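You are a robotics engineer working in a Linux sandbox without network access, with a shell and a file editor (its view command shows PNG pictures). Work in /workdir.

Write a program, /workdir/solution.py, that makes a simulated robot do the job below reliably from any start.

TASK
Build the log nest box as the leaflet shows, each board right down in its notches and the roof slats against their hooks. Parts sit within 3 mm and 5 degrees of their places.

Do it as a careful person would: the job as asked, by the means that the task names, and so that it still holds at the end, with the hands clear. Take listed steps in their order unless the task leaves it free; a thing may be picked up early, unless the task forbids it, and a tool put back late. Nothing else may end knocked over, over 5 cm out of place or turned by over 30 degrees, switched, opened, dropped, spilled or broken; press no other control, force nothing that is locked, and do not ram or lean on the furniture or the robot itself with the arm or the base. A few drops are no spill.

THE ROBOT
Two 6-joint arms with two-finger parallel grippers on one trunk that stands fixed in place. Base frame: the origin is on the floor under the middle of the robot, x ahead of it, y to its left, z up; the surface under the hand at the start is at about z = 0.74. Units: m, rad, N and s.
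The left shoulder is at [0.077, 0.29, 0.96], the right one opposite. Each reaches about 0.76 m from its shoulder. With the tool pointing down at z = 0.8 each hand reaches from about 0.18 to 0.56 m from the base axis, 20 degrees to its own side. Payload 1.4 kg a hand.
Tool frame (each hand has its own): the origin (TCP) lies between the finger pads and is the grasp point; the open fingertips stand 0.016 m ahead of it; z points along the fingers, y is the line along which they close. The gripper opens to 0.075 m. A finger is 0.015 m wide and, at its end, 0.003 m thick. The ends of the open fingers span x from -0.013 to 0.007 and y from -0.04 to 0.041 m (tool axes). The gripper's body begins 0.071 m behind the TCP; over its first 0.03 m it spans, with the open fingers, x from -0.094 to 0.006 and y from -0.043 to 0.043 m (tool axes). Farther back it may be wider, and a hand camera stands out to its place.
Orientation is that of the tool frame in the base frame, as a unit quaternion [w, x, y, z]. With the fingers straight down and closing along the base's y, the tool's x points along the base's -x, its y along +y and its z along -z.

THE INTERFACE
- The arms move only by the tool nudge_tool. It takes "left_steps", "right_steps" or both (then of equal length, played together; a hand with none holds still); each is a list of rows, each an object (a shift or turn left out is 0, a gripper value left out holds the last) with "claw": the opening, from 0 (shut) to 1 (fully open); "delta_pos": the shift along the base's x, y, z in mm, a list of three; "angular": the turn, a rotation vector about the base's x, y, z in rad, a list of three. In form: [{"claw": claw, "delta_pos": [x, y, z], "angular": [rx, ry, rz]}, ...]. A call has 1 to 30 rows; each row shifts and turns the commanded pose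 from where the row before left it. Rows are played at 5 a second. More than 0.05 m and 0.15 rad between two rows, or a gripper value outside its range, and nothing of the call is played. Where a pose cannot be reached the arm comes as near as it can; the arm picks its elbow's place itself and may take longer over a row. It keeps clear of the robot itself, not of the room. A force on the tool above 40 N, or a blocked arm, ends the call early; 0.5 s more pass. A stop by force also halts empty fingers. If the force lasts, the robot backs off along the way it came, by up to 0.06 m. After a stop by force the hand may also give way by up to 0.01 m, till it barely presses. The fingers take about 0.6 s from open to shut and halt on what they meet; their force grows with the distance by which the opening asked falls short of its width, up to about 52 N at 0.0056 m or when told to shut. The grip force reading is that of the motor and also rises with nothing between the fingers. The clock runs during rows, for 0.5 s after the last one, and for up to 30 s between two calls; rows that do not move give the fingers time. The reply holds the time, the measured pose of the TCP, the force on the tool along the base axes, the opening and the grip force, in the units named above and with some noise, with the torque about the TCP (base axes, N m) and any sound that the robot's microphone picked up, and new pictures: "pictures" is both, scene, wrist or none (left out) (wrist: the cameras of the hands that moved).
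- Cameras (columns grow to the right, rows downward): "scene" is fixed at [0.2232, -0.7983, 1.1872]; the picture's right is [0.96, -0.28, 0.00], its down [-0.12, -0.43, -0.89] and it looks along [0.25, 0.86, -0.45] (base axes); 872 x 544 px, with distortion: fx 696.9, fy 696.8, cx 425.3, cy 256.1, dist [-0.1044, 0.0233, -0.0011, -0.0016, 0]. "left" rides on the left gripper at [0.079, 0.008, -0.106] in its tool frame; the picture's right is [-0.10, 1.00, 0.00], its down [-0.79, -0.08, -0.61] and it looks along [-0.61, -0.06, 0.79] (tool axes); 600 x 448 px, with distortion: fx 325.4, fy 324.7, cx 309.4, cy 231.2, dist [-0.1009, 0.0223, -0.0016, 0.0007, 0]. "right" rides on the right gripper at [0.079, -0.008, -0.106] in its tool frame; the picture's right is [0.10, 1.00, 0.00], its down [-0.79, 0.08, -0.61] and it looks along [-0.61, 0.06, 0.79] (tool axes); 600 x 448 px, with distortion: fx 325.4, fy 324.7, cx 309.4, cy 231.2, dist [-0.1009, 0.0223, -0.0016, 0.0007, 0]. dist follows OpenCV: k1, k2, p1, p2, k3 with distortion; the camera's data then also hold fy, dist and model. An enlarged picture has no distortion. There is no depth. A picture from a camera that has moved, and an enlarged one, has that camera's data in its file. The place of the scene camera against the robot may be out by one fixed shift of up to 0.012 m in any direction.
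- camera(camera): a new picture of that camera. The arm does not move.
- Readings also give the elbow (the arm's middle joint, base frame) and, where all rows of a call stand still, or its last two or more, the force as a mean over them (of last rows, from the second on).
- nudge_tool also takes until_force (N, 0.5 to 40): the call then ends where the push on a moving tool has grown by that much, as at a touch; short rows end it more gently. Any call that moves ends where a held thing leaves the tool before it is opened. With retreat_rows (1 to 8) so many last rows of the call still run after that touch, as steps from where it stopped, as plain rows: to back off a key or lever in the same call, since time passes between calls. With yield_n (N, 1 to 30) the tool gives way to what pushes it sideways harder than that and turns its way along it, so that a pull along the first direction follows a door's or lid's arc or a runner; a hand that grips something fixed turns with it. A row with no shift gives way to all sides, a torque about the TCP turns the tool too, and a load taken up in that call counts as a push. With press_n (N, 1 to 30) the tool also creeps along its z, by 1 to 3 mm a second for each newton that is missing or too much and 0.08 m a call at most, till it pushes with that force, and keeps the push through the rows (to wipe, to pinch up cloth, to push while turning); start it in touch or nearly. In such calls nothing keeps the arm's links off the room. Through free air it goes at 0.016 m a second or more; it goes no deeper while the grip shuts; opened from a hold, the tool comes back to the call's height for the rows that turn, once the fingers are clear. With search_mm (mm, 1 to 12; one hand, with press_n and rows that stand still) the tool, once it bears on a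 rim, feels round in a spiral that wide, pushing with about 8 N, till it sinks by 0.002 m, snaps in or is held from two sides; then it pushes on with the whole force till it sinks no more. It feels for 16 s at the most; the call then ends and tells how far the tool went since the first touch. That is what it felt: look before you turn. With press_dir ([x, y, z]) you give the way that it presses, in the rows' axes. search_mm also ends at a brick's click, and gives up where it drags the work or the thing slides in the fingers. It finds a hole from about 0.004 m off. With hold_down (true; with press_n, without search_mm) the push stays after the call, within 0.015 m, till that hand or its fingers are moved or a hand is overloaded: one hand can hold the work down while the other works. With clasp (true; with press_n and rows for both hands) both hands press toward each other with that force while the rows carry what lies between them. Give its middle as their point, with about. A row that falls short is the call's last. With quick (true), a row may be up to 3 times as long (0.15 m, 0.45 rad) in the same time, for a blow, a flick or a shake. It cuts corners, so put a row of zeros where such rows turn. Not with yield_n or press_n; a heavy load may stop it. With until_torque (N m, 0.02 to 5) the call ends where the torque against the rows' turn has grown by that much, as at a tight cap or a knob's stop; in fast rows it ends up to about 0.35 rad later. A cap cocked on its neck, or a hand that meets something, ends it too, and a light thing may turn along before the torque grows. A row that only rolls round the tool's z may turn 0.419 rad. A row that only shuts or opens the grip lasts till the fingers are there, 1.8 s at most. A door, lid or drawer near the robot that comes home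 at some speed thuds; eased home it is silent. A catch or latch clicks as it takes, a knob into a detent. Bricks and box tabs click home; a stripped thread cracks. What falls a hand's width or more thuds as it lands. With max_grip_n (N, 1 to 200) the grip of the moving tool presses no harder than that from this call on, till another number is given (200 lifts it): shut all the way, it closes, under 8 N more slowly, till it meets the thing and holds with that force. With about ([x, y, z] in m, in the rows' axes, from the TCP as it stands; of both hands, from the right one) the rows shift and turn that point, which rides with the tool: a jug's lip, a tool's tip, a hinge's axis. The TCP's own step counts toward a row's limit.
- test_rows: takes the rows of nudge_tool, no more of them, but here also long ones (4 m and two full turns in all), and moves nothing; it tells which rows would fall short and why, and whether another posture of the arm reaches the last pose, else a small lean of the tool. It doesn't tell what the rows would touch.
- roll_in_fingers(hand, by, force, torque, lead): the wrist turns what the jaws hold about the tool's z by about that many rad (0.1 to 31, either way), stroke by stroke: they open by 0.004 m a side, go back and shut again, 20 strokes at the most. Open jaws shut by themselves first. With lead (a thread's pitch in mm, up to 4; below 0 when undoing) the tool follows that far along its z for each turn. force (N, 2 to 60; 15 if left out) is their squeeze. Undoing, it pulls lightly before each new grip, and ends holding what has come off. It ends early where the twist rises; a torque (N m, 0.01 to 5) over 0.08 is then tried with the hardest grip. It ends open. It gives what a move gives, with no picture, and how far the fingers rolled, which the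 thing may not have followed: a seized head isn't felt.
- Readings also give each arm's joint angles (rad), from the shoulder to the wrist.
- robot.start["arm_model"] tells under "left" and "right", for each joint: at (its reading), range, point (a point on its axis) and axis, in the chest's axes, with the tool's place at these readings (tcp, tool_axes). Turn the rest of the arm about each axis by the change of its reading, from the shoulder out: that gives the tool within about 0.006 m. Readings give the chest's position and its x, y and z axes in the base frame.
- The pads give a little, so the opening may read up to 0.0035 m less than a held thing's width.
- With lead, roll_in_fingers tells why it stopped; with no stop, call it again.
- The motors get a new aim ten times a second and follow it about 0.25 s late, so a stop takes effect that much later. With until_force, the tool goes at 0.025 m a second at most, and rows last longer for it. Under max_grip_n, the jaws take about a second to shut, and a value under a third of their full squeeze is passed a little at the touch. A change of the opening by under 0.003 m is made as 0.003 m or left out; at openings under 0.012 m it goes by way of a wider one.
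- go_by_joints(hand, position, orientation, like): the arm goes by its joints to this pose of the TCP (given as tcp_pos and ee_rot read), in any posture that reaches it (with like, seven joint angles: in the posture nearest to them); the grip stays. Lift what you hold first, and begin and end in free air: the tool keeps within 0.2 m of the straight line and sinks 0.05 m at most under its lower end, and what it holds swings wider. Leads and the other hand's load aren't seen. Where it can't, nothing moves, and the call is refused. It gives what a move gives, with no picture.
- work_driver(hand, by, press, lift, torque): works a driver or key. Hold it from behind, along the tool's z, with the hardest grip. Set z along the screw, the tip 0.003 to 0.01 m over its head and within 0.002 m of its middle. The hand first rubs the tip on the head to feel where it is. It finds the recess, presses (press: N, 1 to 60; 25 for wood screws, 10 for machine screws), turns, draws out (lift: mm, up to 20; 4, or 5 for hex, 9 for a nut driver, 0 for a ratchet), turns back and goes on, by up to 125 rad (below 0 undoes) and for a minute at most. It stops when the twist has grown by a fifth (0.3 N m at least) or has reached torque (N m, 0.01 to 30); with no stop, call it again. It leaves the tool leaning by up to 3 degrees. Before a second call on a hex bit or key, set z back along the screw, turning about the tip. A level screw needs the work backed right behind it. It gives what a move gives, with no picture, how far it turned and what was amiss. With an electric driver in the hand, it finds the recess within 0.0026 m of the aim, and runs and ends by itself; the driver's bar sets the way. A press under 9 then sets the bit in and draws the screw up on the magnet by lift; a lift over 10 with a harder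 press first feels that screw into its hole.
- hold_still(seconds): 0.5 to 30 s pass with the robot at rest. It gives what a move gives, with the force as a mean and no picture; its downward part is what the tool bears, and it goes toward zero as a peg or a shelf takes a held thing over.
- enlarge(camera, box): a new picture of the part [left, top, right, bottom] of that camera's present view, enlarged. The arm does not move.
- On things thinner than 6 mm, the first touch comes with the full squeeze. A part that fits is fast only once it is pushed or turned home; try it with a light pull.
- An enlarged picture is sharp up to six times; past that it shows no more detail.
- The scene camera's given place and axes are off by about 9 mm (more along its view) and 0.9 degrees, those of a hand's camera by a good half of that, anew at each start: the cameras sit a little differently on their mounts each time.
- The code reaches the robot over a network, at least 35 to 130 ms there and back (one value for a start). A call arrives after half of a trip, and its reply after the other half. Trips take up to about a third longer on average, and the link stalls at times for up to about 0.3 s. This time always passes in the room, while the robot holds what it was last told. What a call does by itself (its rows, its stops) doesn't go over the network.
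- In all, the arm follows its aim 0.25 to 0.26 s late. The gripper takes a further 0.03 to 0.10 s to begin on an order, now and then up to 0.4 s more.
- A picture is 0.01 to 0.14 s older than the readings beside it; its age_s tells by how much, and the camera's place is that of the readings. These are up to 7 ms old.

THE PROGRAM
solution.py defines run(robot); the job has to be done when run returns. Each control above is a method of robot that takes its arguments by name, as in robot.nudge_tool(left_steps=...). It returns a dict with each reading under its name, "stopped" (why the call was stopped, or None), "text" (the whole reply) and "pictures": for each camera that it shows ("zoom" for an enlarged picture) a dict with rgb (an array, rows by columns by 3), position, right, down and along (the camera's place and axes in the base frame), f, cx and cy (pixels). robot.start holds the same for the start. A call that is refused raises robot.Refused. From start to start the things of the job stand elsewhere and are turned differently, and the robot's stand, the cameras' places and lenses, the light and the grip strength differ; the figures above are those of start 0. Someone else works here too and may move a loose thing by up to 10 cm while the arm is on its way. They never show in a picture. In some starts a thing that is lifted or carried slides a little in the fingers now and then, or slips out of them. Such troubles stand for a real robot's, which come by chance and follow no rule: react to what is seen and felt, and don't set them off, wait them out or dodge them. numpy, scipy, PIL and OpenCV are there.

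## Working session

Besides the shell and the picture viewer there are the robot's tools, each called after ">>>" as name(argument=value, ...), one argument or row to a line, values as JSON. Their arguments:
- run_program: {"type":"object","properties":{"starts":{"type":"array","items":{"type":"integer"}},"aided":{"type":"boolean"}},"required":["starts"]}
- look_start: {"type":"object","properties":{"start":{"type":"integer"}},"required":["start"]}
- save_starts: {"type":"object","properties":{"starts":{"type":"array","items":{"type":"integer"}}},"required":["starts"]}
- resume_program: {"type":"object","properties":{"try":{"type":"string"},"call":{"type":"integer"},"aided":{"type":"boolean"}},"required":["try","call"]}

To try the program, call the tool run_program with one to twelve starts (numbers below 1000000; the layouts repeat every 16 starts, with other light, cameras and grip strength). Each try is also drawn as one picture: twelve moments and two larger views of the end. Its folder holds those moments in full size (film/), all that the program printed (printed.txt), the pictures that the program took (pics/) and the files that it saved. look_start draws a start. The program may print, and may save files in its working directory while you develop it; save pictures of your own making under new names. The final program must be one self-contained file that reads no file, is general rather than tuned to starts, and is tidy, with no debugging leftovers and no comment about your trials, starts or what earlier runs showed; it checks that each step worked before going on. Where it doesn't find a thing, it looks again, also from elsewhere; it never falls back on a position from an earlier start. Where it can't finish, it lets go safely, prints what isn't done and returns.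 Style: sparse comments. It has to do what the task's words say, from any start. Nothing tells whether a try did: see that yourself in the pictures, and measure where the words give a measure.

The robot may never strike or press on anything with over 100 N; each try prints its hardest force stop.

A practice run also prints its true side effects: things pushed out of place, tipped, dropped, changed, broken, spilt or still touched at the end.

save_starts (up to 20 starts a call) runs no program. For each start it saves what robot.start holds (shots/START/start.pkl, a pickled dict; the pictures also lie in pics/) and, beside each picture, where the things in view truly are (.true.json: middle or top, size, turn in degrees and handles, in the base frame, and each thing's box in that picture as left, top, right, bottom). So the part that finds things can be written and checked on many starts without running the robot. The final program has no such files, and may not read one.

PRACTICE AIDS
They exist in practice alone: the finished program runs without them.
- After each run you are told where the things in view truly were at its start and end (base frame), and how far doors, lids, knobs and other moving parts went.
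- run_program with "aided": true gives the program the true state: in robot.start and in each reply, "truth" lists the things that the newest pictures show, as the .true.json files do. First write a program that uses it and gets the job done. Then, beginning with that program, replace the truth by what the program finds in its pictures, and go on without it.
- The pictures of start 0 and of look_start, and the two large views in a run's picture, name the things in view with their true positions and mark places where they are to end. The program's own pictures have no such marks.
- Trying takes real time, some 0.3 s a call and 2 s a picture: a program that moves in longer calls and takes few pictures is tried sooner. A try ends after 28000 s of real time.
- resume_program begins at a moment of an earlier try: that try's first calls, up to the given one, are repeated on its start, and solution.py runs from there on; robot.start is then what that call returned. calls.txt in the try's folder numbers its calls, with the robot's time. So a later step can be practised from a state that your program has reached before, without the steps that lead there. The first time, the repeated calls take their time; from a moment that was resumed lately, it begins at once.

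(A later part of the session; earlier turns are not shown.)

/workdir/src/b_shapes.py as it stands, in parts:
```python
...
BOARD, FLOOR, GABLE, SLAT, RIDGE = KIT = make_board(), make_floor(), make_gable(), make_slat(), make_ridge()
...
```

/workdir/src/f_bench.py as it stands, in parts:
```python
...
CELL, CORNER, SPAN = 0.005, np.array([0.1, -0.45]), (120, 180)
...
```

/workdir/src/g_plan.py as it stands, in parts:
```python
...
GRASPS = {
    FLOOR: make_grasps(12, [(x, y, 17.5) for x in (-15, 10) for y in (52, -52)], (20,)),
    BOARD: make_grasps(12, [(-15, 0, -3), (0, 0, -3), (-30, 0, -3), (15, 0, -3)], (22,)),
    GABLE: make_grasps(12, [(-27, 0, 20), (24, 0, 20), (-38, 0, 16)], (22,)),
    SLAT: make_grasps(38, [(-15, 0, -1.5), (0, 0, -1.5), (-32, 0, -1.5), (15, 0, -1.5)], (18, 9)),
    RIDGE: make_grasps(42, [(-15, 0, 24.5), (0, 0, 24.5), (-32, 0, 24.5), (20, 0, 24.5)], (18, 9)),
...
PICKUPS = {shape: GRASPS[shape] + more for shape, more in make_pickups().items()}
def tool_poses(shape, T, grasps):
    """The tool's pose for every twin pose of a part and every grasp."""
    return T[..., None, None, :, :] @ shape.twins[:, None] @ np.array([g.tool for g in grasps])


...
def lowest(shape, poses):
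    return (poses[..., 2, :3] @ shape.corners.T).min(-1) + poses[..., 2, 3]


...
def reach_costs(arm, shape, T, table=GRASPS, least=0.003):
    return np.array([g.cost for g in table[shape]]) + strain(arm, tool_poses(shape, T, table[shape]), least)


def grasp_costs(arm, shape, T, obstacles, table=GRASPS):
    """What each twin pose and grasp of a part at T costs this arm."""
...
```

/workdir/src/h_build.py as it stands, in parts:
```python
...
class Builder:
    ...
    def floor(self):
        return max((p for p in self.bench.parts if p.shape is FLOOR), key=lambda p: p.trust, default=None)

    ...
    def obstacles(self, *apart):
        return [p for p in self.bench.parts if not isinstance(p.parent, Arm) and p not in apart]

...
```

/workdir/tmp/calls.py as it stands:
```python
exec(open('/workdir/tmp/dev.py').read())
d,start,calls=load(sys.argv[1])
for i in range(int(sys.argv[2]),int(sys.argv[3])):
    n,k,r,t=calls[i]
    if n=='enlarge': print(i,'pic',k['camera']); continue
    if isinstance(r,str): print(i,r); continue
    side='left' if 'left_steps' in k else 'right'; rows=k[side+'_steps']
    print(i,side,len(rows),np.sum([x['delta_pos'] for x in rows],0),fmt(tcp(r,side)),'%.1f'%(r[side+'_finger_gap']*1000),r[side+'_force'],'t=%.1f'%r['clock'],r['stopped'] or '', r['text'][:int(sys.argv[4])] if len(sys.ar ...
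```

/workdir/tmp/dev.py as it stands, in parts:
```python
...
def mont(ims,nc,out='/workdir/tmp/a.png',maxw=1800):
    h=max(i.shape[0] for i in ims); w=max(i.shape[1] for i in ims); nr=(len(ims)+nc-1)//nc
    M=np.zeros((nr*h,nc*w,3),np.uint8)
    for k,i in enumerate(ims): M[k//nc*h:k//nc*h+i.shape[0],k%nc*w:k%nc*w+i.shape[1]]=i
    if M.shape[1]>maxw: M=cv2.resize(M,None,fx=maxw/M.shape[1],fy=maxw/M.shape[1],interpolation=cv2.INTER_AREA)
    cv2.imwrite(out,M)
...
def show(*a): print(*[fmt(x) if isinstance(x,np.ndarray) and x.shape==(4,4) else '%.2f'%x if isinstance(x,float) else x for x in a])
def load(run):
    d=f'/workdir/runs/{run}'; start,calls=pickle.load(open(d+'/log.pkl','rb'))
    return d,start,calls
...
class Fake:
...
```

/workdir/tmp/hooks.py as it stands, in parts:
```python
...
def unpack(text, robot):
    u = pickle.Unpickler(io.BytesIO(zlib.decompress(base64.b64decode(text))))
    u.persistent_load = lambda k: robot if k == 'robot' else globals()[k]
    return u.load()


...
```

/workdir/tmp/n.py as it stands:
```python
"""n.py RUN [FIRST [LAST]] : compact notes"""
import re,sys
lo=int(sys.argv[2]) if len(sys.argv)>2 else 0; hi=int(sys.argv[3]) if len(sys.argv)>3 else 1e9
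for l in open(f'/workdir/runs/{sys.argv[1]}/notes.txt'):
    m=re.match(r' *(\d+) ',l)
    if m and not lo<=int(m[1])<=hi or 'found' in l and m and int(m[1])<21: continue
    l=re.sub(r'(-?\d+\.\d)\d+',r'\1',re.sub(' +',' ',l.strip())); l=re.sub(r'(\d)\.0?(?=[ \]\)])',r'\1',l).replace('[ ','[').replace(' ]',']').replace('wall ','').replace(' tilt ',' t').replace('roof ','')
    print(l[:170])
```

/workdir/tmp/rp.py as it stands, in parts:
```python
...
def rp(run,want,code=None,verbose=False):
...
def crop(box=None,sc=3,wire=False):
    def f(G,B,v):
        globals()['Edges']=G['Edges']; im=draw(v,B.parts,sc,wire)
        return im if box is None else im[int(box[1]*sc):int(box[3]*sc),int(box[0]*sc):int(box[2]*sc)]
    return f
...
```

>>> run_program(
  starts=[32,33,34,35,36,37,38,39],
)

```text
start 32: the program ran to its end; ended at 441 s after 314 calls; force stops 0; side effects: none; picture: runs/023_start32/film.png
truly, at the start (base frame, m): nest box floor middle [0.393, 0.032, 0.767], turned -26.0 degrees; notched wall board middle [0.27, 0.191, 0.77], turned 0.0 degrees; notched wall board middle [0.442, 0.19, 0.77], turned 0.0 degrees; notched wall board middle [0.27, 0.236, 0.77], turned 0.0 degrees; notched wall board middle [0.442, 0.235, 0.77], turned 0.0 degrees; notched wall board middle [0.27, 0.281, 0.77], turned 0.0 degrees; notched wall board middle [0.442, 0.28, 0.77], turned 0.0 degrees; notched wall board middle [0.27, 0.326, 0.77], turned 0.0 degrees; notched wall board middle [0.442, 0.325, 0.77], turned 0.0 degrees; notched wall board middle [0.27, 0.371, 0.77], turned 0.0 degrees; notched wall board middle [0.442, 0.37, 0.77], turned 0.0 degrees; entrance gable middle [0.272, -0.329, 0.781], turned 0.0 degrees; plain gable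 middle [0.44, -0.33, 0.781], turned 0.0 degrees; green roof slat middle [0.271, -0.159, 0.757], turned -90.0 degrees; green roof slat middle [0.441, -0.16, 0.757], turned -90.0 degrees; green roof slat middle [0.271, -0.239, 0.757], turned -90.0 degrees
truly, at the end (base frame, m): nest box floor middle [0.372, 0.028, 0.767], turned -90.0 degrees; notched wall board middle [0.372, 0.08, 0.785], turned 0.0 degrees; notched wall board middle [0.372, -0.024, 0.785], turned 0.0 degrees; notched wall board middle [0.32, 0.028, 0.805], turned -90.0 degrees; notched wall board middle [0.424, 0.027, 0.805], turned -90.0 degrees; notched wall board middle [0.373, 0.079, 0.825], turned 0.0 degrees; notched wall board middle [0.372, -0.025, 0.825], turned 0.0 degrees; notched wall board middle [0.32, 0.027, 0.845], turned -90.0 degrees; notched wall board middle [0.424, 0.027, 0.845], turned -90.0 degrees; notched wall board middle [0.373, 0.079, 0.864], turned 0.0 degrees; notched wall board middle [0.373, -0.025, 0.864], turned 0.0 degrees; entrance gable middle [0.321, 0.028, 0.896], turned 90.0 degrees; plain gable middle [0.425, 0.027, 0.896], turned 90.0 degrees; green roof slat middle [0.374, 0.085, 0.895], turned 90.0 degrees; green roof slat middle [0.373, 0.054, 0.917], turned -90.0 degrees; green roof slat middle [0.373, -0.031, 0.895], turned -90.0 degrees
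the roof slat has moved
The nest box is built.
calls 314, real 1150 s, in calls 1055 s

start 33: the program ran to its end; ended at 443 s after 324 calls; force stops 0; side effects: none; picture: runs/023_start33/film.png
truly, at the start (base frame, m): nest box floor middle [0.432, -0.012, 0.767], turned -87.0 degrees; notched wall board middle [0.302, 0.156, 0.77], turned 3.0 degrees; notched wall board middle [0.587, 0.104, 0.752], turned 76.0 degrees; notched wall board middle [0.299, 0.201, 0.77], turned 3.0 degrees; notched wall board middle [0.471, 0.21, 0.77], turned 3.0 degrees; notched wall board middle [0.297, 0.246, 0.77], turned 3.0 degrees; notched wall board middle [0.469, 0.255, 0.77], turned 3.0 degrees; notched wall board middle [0.295, 0.291, 0.77], turned 3.0 degrees; notched wall board middle [0.466, 0.3, 0.77], turned 3.0 degrees; notched wall board middle [0.292, 0.336, 0.77], turned 3.0 degrees; notched wall board middle [0.464, 0.345, 0.77], turned 3.0 degrees; entrance gable middle [0.331, -0.363, 0.781], turned 3.0 degrees; plain gable middle [0.499, -0.354, 0.781], turned 3.0 degrees; green roof slat middle [0.321, -0.193, 0.757], turned -87.0 degrees; green roof slat middle [0.491, -0.184, 0.757], turned -87.0 degrees; green roof slat middle [0.325, -0.273, 0.757], turned -87.0 degrees
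truly, at the end (base frame, m): nest box floor middle [0.404, -0.037, 0.767], turned -83.0 degrees; notched wall board middle [0.398, 0.015, 0.785], turned 6.0 degrees; notched wall board middle [0.409, -0.088, 0.825], turned 6.0 degrees; notched wall board middle [0.352, -0.042, 0.805], turned -84.0 degrees; notched wall board middle [0.409, -0.088, 0.785], turned 6.0 degrees; notched wall board middle [0.352, -0.042, 0.845], turned -84.0 degrees; notched wall board middle [0.455, -0.031, 0.805], turned -84.0 degrees; notched wall board middle [0.398, 0.015, 0.825], turned 6.0 degrees; notched wall board middle [0.455, -0.031, 0.845], turned -84.0 degrees; notched wall board middle [0.398, 0.016, 0.865], turned 6.0 degrees; notched wall board middle [0.41, -0.088, 0.865], turned 6.0 degrees; entrance gable middle [0.352, -0.042, 0.896], turned 96.0 degrees; plain gable middle [0.456, -0.03, 0.896], turned 96.0 degrees; green roof slat middle [0.396, 0.021, 0.895], turned 97.0 degrees; green roof slat middle [0.409, -0.094, 0.895], turned -83.0 degrees; green roof slat middle [0.406, -0.063, 0.917], turned -83.0 degrees
no ridge can be brought to its place
no ridge can be brought to its place
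no ridge can be brought to its place
no ridge can be brought to its place
no ridge can be brought to its place
no ridge can be brought to its place
no ridge can be brought to its place
no ridge can be brought to its place
no ridge can be brought to its place
no ridge can be brought to its place
no ridge can be brought to its place
no ridge can be brought to its place
no ridge can be brought to its place
no ridge can be brought to its place
Not in place: 1 ridge
calls 324, real 1132 s, in calls 1037 s

start 34: the program ran to its end; ended at 654 s after 380 calls; force stops 0; side effects: none; picture: runs/023_start34/film.png
truly, at the start (base frame, m): nest box floor middle [0.418, -0.092, 0.767], turned -169.0 degrees; notched wall board middle [0.311, 0.106, 0.77], turned -8.0 degrees; notched wall board middle [0.482, 0.081, 0.77], turned -8.0 degrees; notched wall board middle [0.318, 0.15, 0.77], turned -8.0 degrees; notched wall board middle [0.488, 0.125, 0.77], turned -8.0 degrees; notched wall board middle [0.324, 0.195, 0.77], turned -8.0 degrees; notched wall board middle [0.495, 0.17, 0.77], turned -8.0 degrees; notched wall board middle [0.331, 0.239, 0.77], turned -8.0 degrees; notched wall board middle [0.501, 0.214, 0.77], turned -8.0 degrees; notched wall board middle [0.338, 0.284, 0.77], turned -8.0 degrees; notched wall board middle [0.508, 0.259, 0.77], turned -8.0 degrees; entrance gable middle [0.238, -0.409, 0.781], turned -8.0 degrees; plain gable middle [0.404, -0.433, 0.781], turned -8.0 degrees; green roof slat middle [0.268, -0.216, 0.757], turned -92.0 degrees; green roof slat middle [0.43, -0.265, 0.757], turned -98.0 degrees; green roof slat middle [0.25, -0.32, 0.757], turned -98.0 degrees
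truly, at the end (base frame, m): nest box floor middle [0.416, -0.065, 0.767], turned 150.0 degrees; notched wall board middle [0.46, -0.09, 0.865], turned -121.0 degrees; notched wall board middle [0.46, -0.091, 0.785], turned 60.0 degrees; notched wall board middle [0.46, -0.091, 0.825], turned -121.0 degrees; notched wall board middle [0.442, -0.02, 0.805], turned -31.0 degrees; notched wall board middle [0.371, -0.038, 0.785], turned 60.0 degrees; notched wall board middle [0.389, -0.109, 0.805], turned -31.0 degrees; notched wall board middle [0.371, -0.038, 0.825], turned 59.0 degrees; notched wall board middle [0.442, -0.019, 0.845], turned -31.0 degrees; notched wall board middle [0.371, -0.037, 0.865], turned -121.0 degrees; notched wall board middle [0.389, -0.109, 0.845], turned -31.0 degrees; entrance gable middle [0.442, -0.019, 0.896], turned 149.0 degrees; plain gable middle [0.389, -0.109, 0.896], turned -31.0 degrees; green roof slat middle [0.254, -0.303, 0.757], turned -150.0 degrees; green roof slat middle [0.466, -0.093, 0.895], turned -31.0 degrees; green roof slat middle [0.366, -0.034, 0.895], turned -31.0 degrees
no gable was found
the roof slat or the house is not where it should be
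Not in place: 2 roof slat, 1 ridge
calls 380, real 1486 s, in calls 1317 s

start 35: the program ran to its end; ended at 948 s after 648 calls; force stops 0; side effects: none; picture: runs/023_start35/film.png
truly, at the start (base frame, m): nest box floor middle [0.39, 0.011, 0.767], turned -92.0 degrees; notched wall board middle [0.257, 0.133, 0.77], turned 2.0 degrees; notched wall board middle [0.541, 0.08, 0.746], turned -85.0 degrees; notched wall board middle [0.255, 0.178, 0.77], turned 2.0 degrees; notched wall board middle [0.427, 0.183, 0.77], turned 2.0 degrees; notched wall board middle [0.254, 0.223, 0.77], turned 2.0 degrees; notched wall board middle [0.426, 0.228, 0.77], turned 2.0 degrees; notched wall board middle [0.253, 0.268, 0.77], turned 2.0 degrees; notched wall board middle [0.425, 0.273, 0.77], turned 2.0 degrees; notched wall board middle [0.252, 0.313, 0.77], turned 2.0 degrees; notched wall board middle [0.424, 0.318, 0.77], turned 2.0 degrees; entrance gable middle [0.273, -0.387, 0.781], turned 2.0 degrees; plain gable middle [0.441, -0.382, 0.781], turned 2.0 degrees; green roof slat middle [0.268, -0.217, 0.757], turned -88.0 degrees; green roof slat middle [0.438, -0.212, 0.757], turned -88.0 degrees; green roof slat middle [0.27, -0.297, 0.757], turned -88.0 degrees
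truly, at the end (base frame, m): nest box floor middle [0.368, 0.004, 0.772], turned -24.0 degrees; notched wall board middle [0.416, -0.018, 0.788], turned -114.0 degrees; notched wall board middle [0.347, -0.045, 0.807], turned -24.0 degrees; notched wall board middle [0.389, 0.05, 0.811], turned 156.0 degrees; notched wall board middle [0.321, 0.024, 0.79], turned -114.0 degrees; notched wall board middle [0.416, -0.019, 0.828], turned 66.0 degrees; notched wall board middle [0.32, 0.023, 0.83], turned -114.0 degrees; notched wall board middle [0.253, 0.268, 0.77], turned 2.0 degrees; notched wall board middle [0.347, -0.047, 0.847], turned -24.0 degrees; notched wall board middle [0.389, 0.048, 0.851], turned -24.0 degrees; notched wall board middle [0.424, 0.318, 0.77], turned 2.0 degrees; entrance gable middle [0.273, -0.387, 0.781], turned 2.0 degrees; plain gable middle [0.441, -0.382, 0.781], turned 2.0 degrees; green roof slat middle [0.268, -0.217, 0.757], turned -88.0 degrees; green roof slat middle [0.438, -0.212, 0.757], turned -88.0 degrees; green roof slat middle [0.27, -0.297, 0.757], turned -88.0 degrees
the wall board would not go down
the wall board does not sit right
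the wall board is not where it was
the wall board would not go down
the wall board would not go down
the wall board does not sit right
the wall board does not sit right
the wall board does not sit right
the wall board does not sit right
the wall board does not sit right
the wall board does not sit right
the wall board does not sit right
the wall board does not sit right
the wall board does not sit right
the wall board does not sit right
the wall board does not sit right
the wall board does not sit right
the wall board does not sit right
the wall board does not sit right
Not in place: 3 wall board, 2 gable, 4 roof slat, 1 ridge
calls 648, real 2237 s, in calls 2049 s

start 36: the program ran to its end; ended at 577 s after 342 calls; force stops 0; side effects: none; picture: runs/023_start36/film.png
truly, at the start (base frame, m): nest box floor middle [0.434, -0.074, 0.767], turned -99.0 degrees; notched wall board middle [0.341, 0.117, 0.77], turned -9.0 degrees; notched wall board middle [0.511, 0.091, 0.77], turned -9.0 degrees; notched wall board middle [0.347, 0.161, 0.77], turned -9.0 degrees; notched wall board middle [0.518, 0.136, 0.77], turned -9.0 degrees; notched wall board middle [0.354, 0.206, 0.77], turned -9.0 degrees; notched wall board middle [0.524, 0.18, 0.77], turned -9.0 degrees; notched wall board middle [0.361, 0.25, 0.77], turned -9.0 degrees; notched wall board middle [0.531, 0.225, 0.77], turned -9.0 degrees; notched wall board middle [0.368, 0.295, 0.77], turned -9.0 degrees; notched wall board middle [0.538, 0.269, 0.77], turned -9.0 degrees; entrance gable middle [0.264, -0.397, 0.781], turned -9.0 degrees; plain gable middle [0.431, -0.423, 0.781], turned -9.0 degrees; green roof slat middle [0.289, -0.229, 0.757], turned -99.0 degrees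; green roof slat middle [0.457, -0.255, 0.757], turned -99.0 degrees; green roof slat middle [0.277, -0.308, 0.757], turned -99.0 degrees
truly, at the end (base frame, m): nest box floor middle [0.392, -0.087, 0.767], turned 158.0 degrees; notched wall board middle [0.441, -0.108, 0.825], turned 67.0 degrees; notched wall board middle [0.344, -0.067, 0.785], turned -113.0 degrees; notched wall board middle [0.441, -0.107, 0.864], turned 67.0 degrees; notched wall board middle [0.412, -0.04, 0.805], turned -23.0 degrees; notched wall board middle [0.373, -0.136, 0.805], turned -23.0 degrees; notched wall board middle [0.345, -0.068, 0.825], turned -113.0 degrees; notched wall board middle [0.44, -0.107, 0.785], turned -113.0 degrees; notched wall board middle [0.413, -0.039, 0.845], turned -23.0 degrees; notched wall board middle [0.373, -0.135, 0.845], turned -23.0 degrees; notched wall board middle [0.345, -0.067, 0.864], turned -113.0 degrees; entrance gable middle [0.413, -0.039, 0.896], turned -23.0 degrees; plain gable middle [0.373, -0.135, 0.896], turned -23.0 degrees; green roof slat middle [0.34, -0.064, 0.895], turned -23.0 degrees; green roof slat middle [0.447, -0.11, 0.895], turned -23.0 degrees; green roof slat middle [0.368, -0.078, 0.917], turned -23.0 degrees
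The nest box is built.
calls 342, real 1426 s, in calls 1289 s

start 37: the program ran to its end; ended at 579 s after 365 calls; force stops 0; side effects: none; picture: runs/023_start37/film.png
truly, at the start (base frame, m): nest box floor middle [0.413, -0.022, 0.767], turned -160.0 degrees; notched wall board middle [0.316, 0.165, 0.77], turned -3.0 degrees; notched wall board middle [0.488, 0.156, 0.77], turned -3.0 degrees; notched wall board middle [0.318, 0.21, 0.77], turned -3.0 degrees; notched wall board middle [0.49, 0.201, 0.77], turned -3.0 degrees; notched wall board middle [0.321, 0.255, 0.77], turned -3.0 degrees; notched wall board middle [0.492, 0.246, 0.77], turned -3.0 degrees; notched wall board middle [0.323, 0.299, 0.77], turned -3.0 degrees; notched wall board middle [0.495, 0.291, 0.77], turned -3.0 degrees; notched wall board middle [0.325, 0.344, 0.77], turned -3.0 degrees; notched wall board middle [0.497, 0.336, 0.77], turned -3.0 degrees; entrance gable middle [0.293, -0.355, 0.781], turned -3.0 degrees; plain gable middle [0.461, -0.363, 0.781], turned -3.0 degrees; green roof slat middle [0.3, -0.185, 0.757], turned -93.0 degrees; green roof slat middle [0.47, -0.193, 0.757], turned -93.0 degrees; green roof slat middle [0.296, -0.265, 0.757], turned -93.0 degrees
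truly, at the end (base frame, m): nest box floor middle [0.424, 0.017, 0.767], turned -90.0 degrees; notched wall board middle [0.424, -0.035, 0.785], turned 0.0 degrees; notched wall board middle [0.424, 0.069, 0.785], turned 0.0 degrees; notched wall board middle [0.372, 0.016, 0.805], turned -90.0 degrees; notched wall board middle [0.476, 0.017, 0.805], turned -90.0 degrees; notched wall board middle [0.424, 0.069, 0.825], turned 1.0 degrees; notched wall board middle [0.425, -0.035, 0.825], turned 1.0 degrees; notched wall board middle [0.373, 0.017, 0.845], turned -89.0 degrees; notched wall board middle [0.477, 0.018, 0.845], turned -89.0 degrees; notched wall board middle [0.424, 0.069, 0.864], turned 1.0 degrees; notched wall board middle [0.426, -0.035, 0.864], turned 1.0 degrees; entrance gable middle [0.477, 0.018, 0.896], turned -89.0 degrees; plain gable middle [0.373, 0.016, 0.896], turned 91.0 degrees; green roof slat middle [0.424, 0.075, 0.895], turned 91.0 degrees; green roof slat middle [0.425, -0.041, 0.895], turned -89.0 degrees; green roof slat middle [0.426, 0.044, 0.917], turned -89.0 degrees
The nest box is built.
calls 365, real 1444 s, in calls 1323 s

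start 38: the program ran to its end; ended at 545 s after 340 calls; force stops 0; side effects: none; picture: runs/023_start38/film.png
truly, at the start (base frame, m): nest box floor middle [0.46, -0.041, 0.767], turned -48.0 degrees; notched wall board middle [0.356, 0.166, 0.77], turned -7.0 degrees; notched wall board middle [0.527, 0.144, 0.77], turned -7.0 degrees; notched wall board middle [0.362, 0.211, 0.77], turned -7.0 degrees; notched wall board middle [0.533, 0.189, 0.77], turned -7.0 degrees; notched wall board middle [0.368, 0.256, 0.77], turned -7.0 degrees; notched wall board middle [0.538, 0.233, 0.77], turned -7.0 degrees; notched wall board middle [0.374, 0.3, 0.77], turned -7.0 degrees; notched wall board middle [0.544, 0.278, 0.77], turned -7.0 degrees; notched wall board middle [0.38, 0.345, 0.77], turned -7.0 degrees; notched wall board middle [0.55, 0.323, 0.77], turned -7.0 degrees; entrance gable middle [0.29, -0.349, 0.781], turned -7.0 degrees; plain gable middle [0.457, -0.371, 0.781], turned -7.0 degrees; green roof slat middle [0.311, -0.181, 0.757], turned -97.0 degrees; green roof slat middle [0.48, -0.203, 0.757], turned -97.0 degrees; green roof slat middle [0.301, -0.26, 0.757], turned -97.0 degrees
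truly, at the end (base frame, m): nest box floor middle [0.453, 0.007, 0.767], turned -90.0 degrees; notched wall board middle [0.453, 0.058, 0.785], turned 0.0 degrees; notched wall board middle [0.454, -0.046, 0.785], turned 0.0 degrees; notched wall board middle [0.506, 0.006, 0.805], turned -90.0 degrees; notched wall board middle [0.402, 0.007, 0.805], turned -90.0 degrees; notched wall board middle [0.454, 0.059, 0.825], turned 0.0 degrees; notched wall board middle [0.454, -0.045, 0.825], turned 0.0 degrees; notched wall board middle [0.402, 0.007, 0.845], turned 90.0 degrees; notched wall board middle [0.506, 0.007, 0.845], turned -90.0 degrees; notched wall board middle [0.454, 0.059, 0.865], turned 0.0 degrees; notched wall board middle [0.454, -0.045, 0.865], turned 0.0 degrees; entrance gable middle [0.402, 0.008, 0.896], turned 90.0 degrees; plain gable middle [0.506, 0.008, 0.896], turned -90.0 degrees; green roof slat middle [0.311, -0.181, 0.757], turned -97.0 degrees; green roof slat middle [0.453, -0.05, 0.895], turned -90.0 degrees; green roof slat middle [0.301, -0.26, 0.757], turned -97.0 degrees
the wall board or the house is not where it should be
the wall board would not go down
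the gable or the house is not where it should be
Not in place: 3 roof slat, 1 ridge
calls 340, real 1413 s, in calls 1300 s

start 39: the program ran to its end; ended at 598 s after 387 calls; force stops 0; side effects: none; picture: runs/023_start39/film.png
truly, at the start (base frame, m): nest box floor middle [0.414, 0.0, 0.767], turned 91.0 degrees; notched wall board middle [0.299, 0.153, 0.77], turned -2.0 degrees; notched wall board middle [0.471, 0.146, 0.77], turned -2.0 degrees; notched wall board middle [0.301, 0.198, 0.77], turned -2.0 degrees; notched wall board middle [0.473, 0.191, 0.77], turned -2.0 degrees; notched wall board middle [0.303, 0.243, 0.77], turned -2.0 degrees; notched wall board middle [0.475, 0.236, 0.77], turned -2.0 degrees; notched wall board middle [0.305, 0.288, 0.77], turned -2.0 degrees; notched wall board middle [0.476, 0.281, 0.77], turned -2.0 degrees; notched wall board middle [0.306, 0.333, 0.77], turned -2.0 degrees; notched wall board middle [0.478, 0.326, 0.77], turned -2.0 degrees; entrance gable middle [0.282, -0.367, 0.781], turned -2.0 degrees; plain gable middle [0.45, -0.373, 0.781], turned -2.0 degrees; green roof slat middle [0.287, -0.197, 0.757], turned -92.0 degrees; green roof slat middle [0.457, -0.204, 0.757], turned -92.0 degrees; green roof slat middle [0.284, -0.277, 0.757], turned -92.0 degrees
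truly, at the end (base frame, m): nest box floor middle [0.414, 0.0, 0.767], turned 91.0 degrees; notched wall board middle [0.413, 0.052, 0.785], turned 1.0 degrees; notched wall board middle [0.415, -0.052, 0.785], turned 1.0 degrees; notched wall board middle [0.362, -0.001, 0.805], turned -89.0 degrees; notched wall board middle [0.466, 0.002, 0.805], turned -89.0 degrees; notched wall board middle [0.412, 0.053, 0.825], turned 1.0 degrees; notched wall board middle [0.415, -0.051, 0.825], turned 1.0 degrees; notched wall board middle [0.362, 0.0, 0.845], turned -88.0 degrees; notched wall board middle [0.465, 0.002, 0.845], turned -89.0 degrees; notched wall board middle [0.412, 0.053, 0.864], turned 1.0 degrees; notched wall board middle [0.415, -0.051, 0.864], turned 2.0 degrees; entrance gable middle [0.362, 0.0, 0.896], turned 91.0 degrees; plain gable middle [0.466, 0.003, 0.896], turned 92.0 degrees; green roof slat middle [0.412, 0.028, 0.917], turned 92.0 degrees; green roof slat middle [0.414, -0.057, 0.895], turned -88.0 degrees; green roof slat middle [0.411, 0.06, 0.895], turned -88.0 degrees
the ridge or the house is not where it should be
the ridge or the house is not where it should be
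the ridge would not go down
no clear way for the left hand
no clear way for the left hand
The nest box is built.
calls 387, real 1600 s, in calls 1453 s
```

```bash
cd /workdir; python tmp/n.py 023_start33 | grep -n -i "ridge\|survey\|sites" | head -12; echo; python tmp/n.py 023_start34 | grep -v "entry\|gap\|down \[\|square\|placed" | tail -42
```

```text
1:20 survey
2:20 sites 79 (441.6 -10 750 | -86.5 t0.1) 33.9 (420 -30 750 | 97.5 t0) 29.4
115:297 TROUBLE no ridge can be brought to its place
117:299 TROUBLE no ridge can be brought to its place
119:301 TROUBLE no ridge can be brought to its place
121:303 TROUBLE no ridge can be brought to its place
123:305 TROUBLE no ridge can be brought to its place
125:307 TROUBLE no ridge can be brought to its place
127:309 TROUBLE no ridge can be brought to its place
129:311 TROUBLE no ridge can be brought to its place
131:313 TROUBLE no ridge can be brought to its place
133:315 TROUBLE no ridge can be brought to its place

286 inspect [420 -140 750] right (423.9 -185.5 870.5 | 82.6 t23.4)
288 inspect [420 0 750] left (423.1 65.7 876.7 | -112.2 t29.8)
291 inspect [420 140 750] left (433.6 177.5 874.9 | -91 t18.5)
293 inspect [420 280 750] left (410.9 314.8 870.1 | -76.4 t16.8)
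295 inspect [420 420 750] left (394.3 455.3 870.2 | -43.6 t20.4)
297 inspect [570 -420 750] right (558.5 -388.7 870.7 | -80.9 t17.6)
300 inspect [570 -280 750] right (561.3 -261.5 872.5 | -86.2 t11.5)
302 inspect [570 -140 750] right (557.9 -139.7 906 | -41.2 t9.9)
304 inspect [570 0 750] right (531.2 -3.3 933.2 | -30.5 t19.6)
306 inspect [570 140 750] left (536.4 117.1 878.7 | 55.1 t18.9)
309 inspect [570 280 750] left (545.8 245.4 870.8 | 69.9 t19.7)
311 inspect [570 420 750] left (563.1 377.9 872 | 90 t19.9)
313 TROUBLE no gable was found
313 inspect [270 -420 750] right (286.9 -452.1 868.2 | 122.4 t18.7)
316 inspect [270 -280 750] right (295.6 -305.5 867.8 | 137.2 t18.7)
318 found gable (253.7 -405.8 750 | 172 t0) 24.8 0
318 choose gable 5 1.3
320 take right gable (253.7 -406.1 749.9 | 172.1 t0) tool (231.2 -403 785.4 | 172.1 t10) moved [-0 -0.3 -0.1]
333 choose slat 6 2.3
335 take right slat (444.7 -260 754.2 | -7.9 t0.2) tool (421.3 -256.7 766.3 | 172.2 t38) moved [-0 0 0]
348 choose slat 6 2.5
350 take right slat (264.8 -316.3 754 | 172.1 t0.3) tool (254.1 -314.7 768 | 172.1 t10) moved [0 -0 -0]
363 choose slat 7 1.5
365 take right slat (282.3 -212.1 754.2 | -1.8 t0.1) tool (298.8 -212.6 768.7 | 178.2 t0.1) moved [0 -0 -0]
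371 refind floor (429 -58.8 749.9 | -30.2 t0) 141.9 204.5
371 refind floor (429 -58.8 749.9 | -30.2 t0) 142 204.6
372 refind floor (429 -58.9 749.9 | -30.2 t0) 142.7 205.1
372 refind floor (429 -58.9 749.9 | -30.2 t0) 142.6 205.1
372 TROUBLE the slat or the house is not where it should be
379 set down (269.2 -300 754 | -59.8 t0) (270 -300 754 | -60 t0)
379 inspect [429 -59.2 749.9] left None
379 inspect [429 -59.2 749.9] left None
379 inspect [429 -59.2 749.9] left None
379 inspect [429 -59.2 749.9] left None
379 inspect [429 -59.2 749.9] left None
379 inspect [429 -59.2 749.9] left None
379 inspect [429 -59.2 749.9] left None
379 inspect [429 -59.2 749.9] left None
379 inspect [429 -59.2 749.9] left None
379 inspect [429 -59.2 749.9] left None
379 inspect [429 -59.2 749.9] left None
379 inspect [429 -59.2 749.9] left None
```

```bash
cd /workdir && python tmp/n.py 023_start38 | grep -v "entry\|gap\|down \[\|square\|placed" | tail -36; echo; python tmp/n.py 023_start35 0 75 | grep -v "entry\|gap\|square" | head -24
```

```text
224 set down (417.3 -100.6 769.8 | -0 t0) (420 -100 769.8 | -0 t0)
224 choose board 3 0.5
227 take right board (417.1 -100.6 769.8 | -0 t0) tool (400.8 -100.6 782.8 | 180 t10) moved [-0.1 -0 0]
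242 choose board 4 0.8
245 take left board (565.1 325.5 769.8 | 172.6 t0.5) tool (543.5 328.2 781.4 | 172.3 t30) moved [0 -0 -0]
258 choose board 4 0.1
260 take left board (394.1 347.5 769.8 | -7.4 t0) tool (377.9 349.6 782.8 | 172.6 t10) moved [0 -0 0]
272 choose gable 5 0.0
275 take right gable (473 -369.5 749.9 | -7.4 t0) tool (444.9 -365.9 785.9 | 172.6 t10) moved [-0.1 0 0]
283 refind floor (468.2 9.2 750 | 90 t0) 255.7 380.1
283 refind floor (468.2 9.2 750 | 90 t0) 255.8 380.1
283 TROUBLE the gable or the house is not where it should be
290 set down (396.4 -124.5 750 | 0.2 t0) (395 -125 750 | 0 t0)
290 choose gable 5 2.5
293 take left gable (396.4 -124.5 750 | 0.1 t0) tool (360.8 -124.6 783.5 | -179.9 t38) moved [0 0 0]
309 choose gable 5 1.6
312 take right gable (305.6 -347.8 750 | 172.6 t0) tool (325.4 -350.3 785.6 | 172.6 t20) moved [-0 -0 0]
324 choose slat 6 0.0
326 take right slat (495.5 -200.7 754.1 | -7.5 t0) tool (479.4 -198.6 768.7 | 172.5 t10) moved [0 -0 -0]
332 refind slat (466.5 -67.1 909.5 | 7.5 t35.1) 79.9 98.5
339 refind floor (468.2 8.7 749.9 | 90.2 t0.1) 243.4 344.8
339 refind floor (468.2 8.8 749.9 | 90.2 t0.1) 243.4 344.8
339 inspect [468.3 9.1 749.9] left None
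339 inspect [468.3 9.1 749.9] left None
339 inspect [468.3 9.1 749.9] left None
339 inspect [468.3 9.1 749.9] left None
339 inspect [468.3 9.1 749.9] left None
339 inspect [468.3 9.1 749.9] left None
339 inspect [468.3 9.1 749.9] left None
339 inspect [468.3 9.1 749.9] left None
339 inspect [468.3 9.1 749.9] left None
339 inspect [468.3 9.1 749.9] left None
339 inspect [468.3 9.1 749.9] left None
339 inspect [468.3 9.1 749.9] left None
339 inspect [468.3 9.1 749.9] left None
339 inspect [468.3 9.1 749.9] left None

14 refind board (545 79.9 752.1 | -85 t89.9) 11.1 15.0
14 lost board (543.8 85.5 755.9 | -85.1 t90)
20 lost board (550.9 83.9 746.4 | -84 t89.8)
20 lost gable (446.1 -381.4 752.1 | -179.1 t4.7)
20 survey board gable
20 inspect [600 0 750] right (557.1 -7 879.8 | -38.6 t20.6)
22 found board (550.9 82.6 748 | 95.8 t89.5) 4.4 0
22 inspect [570 0 750] right (513.1 7.8 880.9 | -41 t26.8)
24 inspect [570 -140 750] right (540.4 -111.4 874.5 | -48 t20)
26 inspect [570 140 750] left (542.4 116.4 871.4 | 45.5 t19.9)
29 found gable (394.7 158.8 750 | -172.6 t0) 3.7 0
29 inspect [420 0 750] left (391 -16.2 875 | 24.2 t18.4)
31 refind gable (394.5 159.8 749.3 | -177.4 t6.6) 17.2 86.0
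31 lost gable (394.7 158.8 750 | -172.6 t0)
31 inspect [420 -140 750] left (379.4 -142.7 875.7 | 2.8 t21.9)
33 inspect [420 140 750] left (399.6 123.5 866.8 | 34.9 t14.9)
35 inspect [570 -280 750] right (555.6 -311.8 868.3 | 69.4 t16.9)
38 found gable (454.2 -380.4 750 | 2 t0) 20.6 0
38 sites 401 (401.1 13.3 749.9 | -91.6 t0.1) 27.3 (390 -0 750 | 157.5 t0) 24.8
41 take left floor (401.1 13.3 749.8 | -91.6 t0.1) tool (453.5 28.2 783.4 | 88.4 t10) moved [-0 0 -0]
52 set down (386.5 3.1 750 | -23.1 t0) (390 -0 750 | -22.5 t0)
52 choose board 0 0.8
56 take right board (269 134.2 769.8 | 1.8 t0) tool (282.5 134.6 782.8 | 1.8 t0) moved [0.2 0.3 -0]
66 down [0 -0.3 5.9] [-0.2 -0.7 0.1] play [0 0]
```

```bash
cd /workdir && cat > tmp/t49.py <<'EOF'
__name__='x'
exec(open('/workdir/tmp/rp.py').read())
def votes(G,B,v):
    im=(np.sign(B.votes)*60+B.votes*8+128).reshape(SPAN).clip(0,255).astype(np.uint8)
    return cv2.cvtColor(cv2.resize(im[::-1,::-1],None,fx=3.3,fy=3.3,interpolation=0),cv2.COLOR_GRAY2BGR)
o=rp('023_start35',{37:votes,40:crop(None,1),47:crop(None,1),51:crop(None,1),15:crop(None,1),19:crop(None,1)})
print(o.keys()); mont(list(o.values()),3)
EOF
python tmp/calls.py 023_start35 36 53 | cut -c1-60 | grep -n enlarge | tr '\n' ' '; OMP_NUM_THREADS=1 python tmp/t49.py
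```

```text
Not in place: 10 wall board, 2 gable, 4 roof slat, 1 ridge
dict_keys([15, 19, 37, 40, 51])
```

View /workdir/tmp/a.png

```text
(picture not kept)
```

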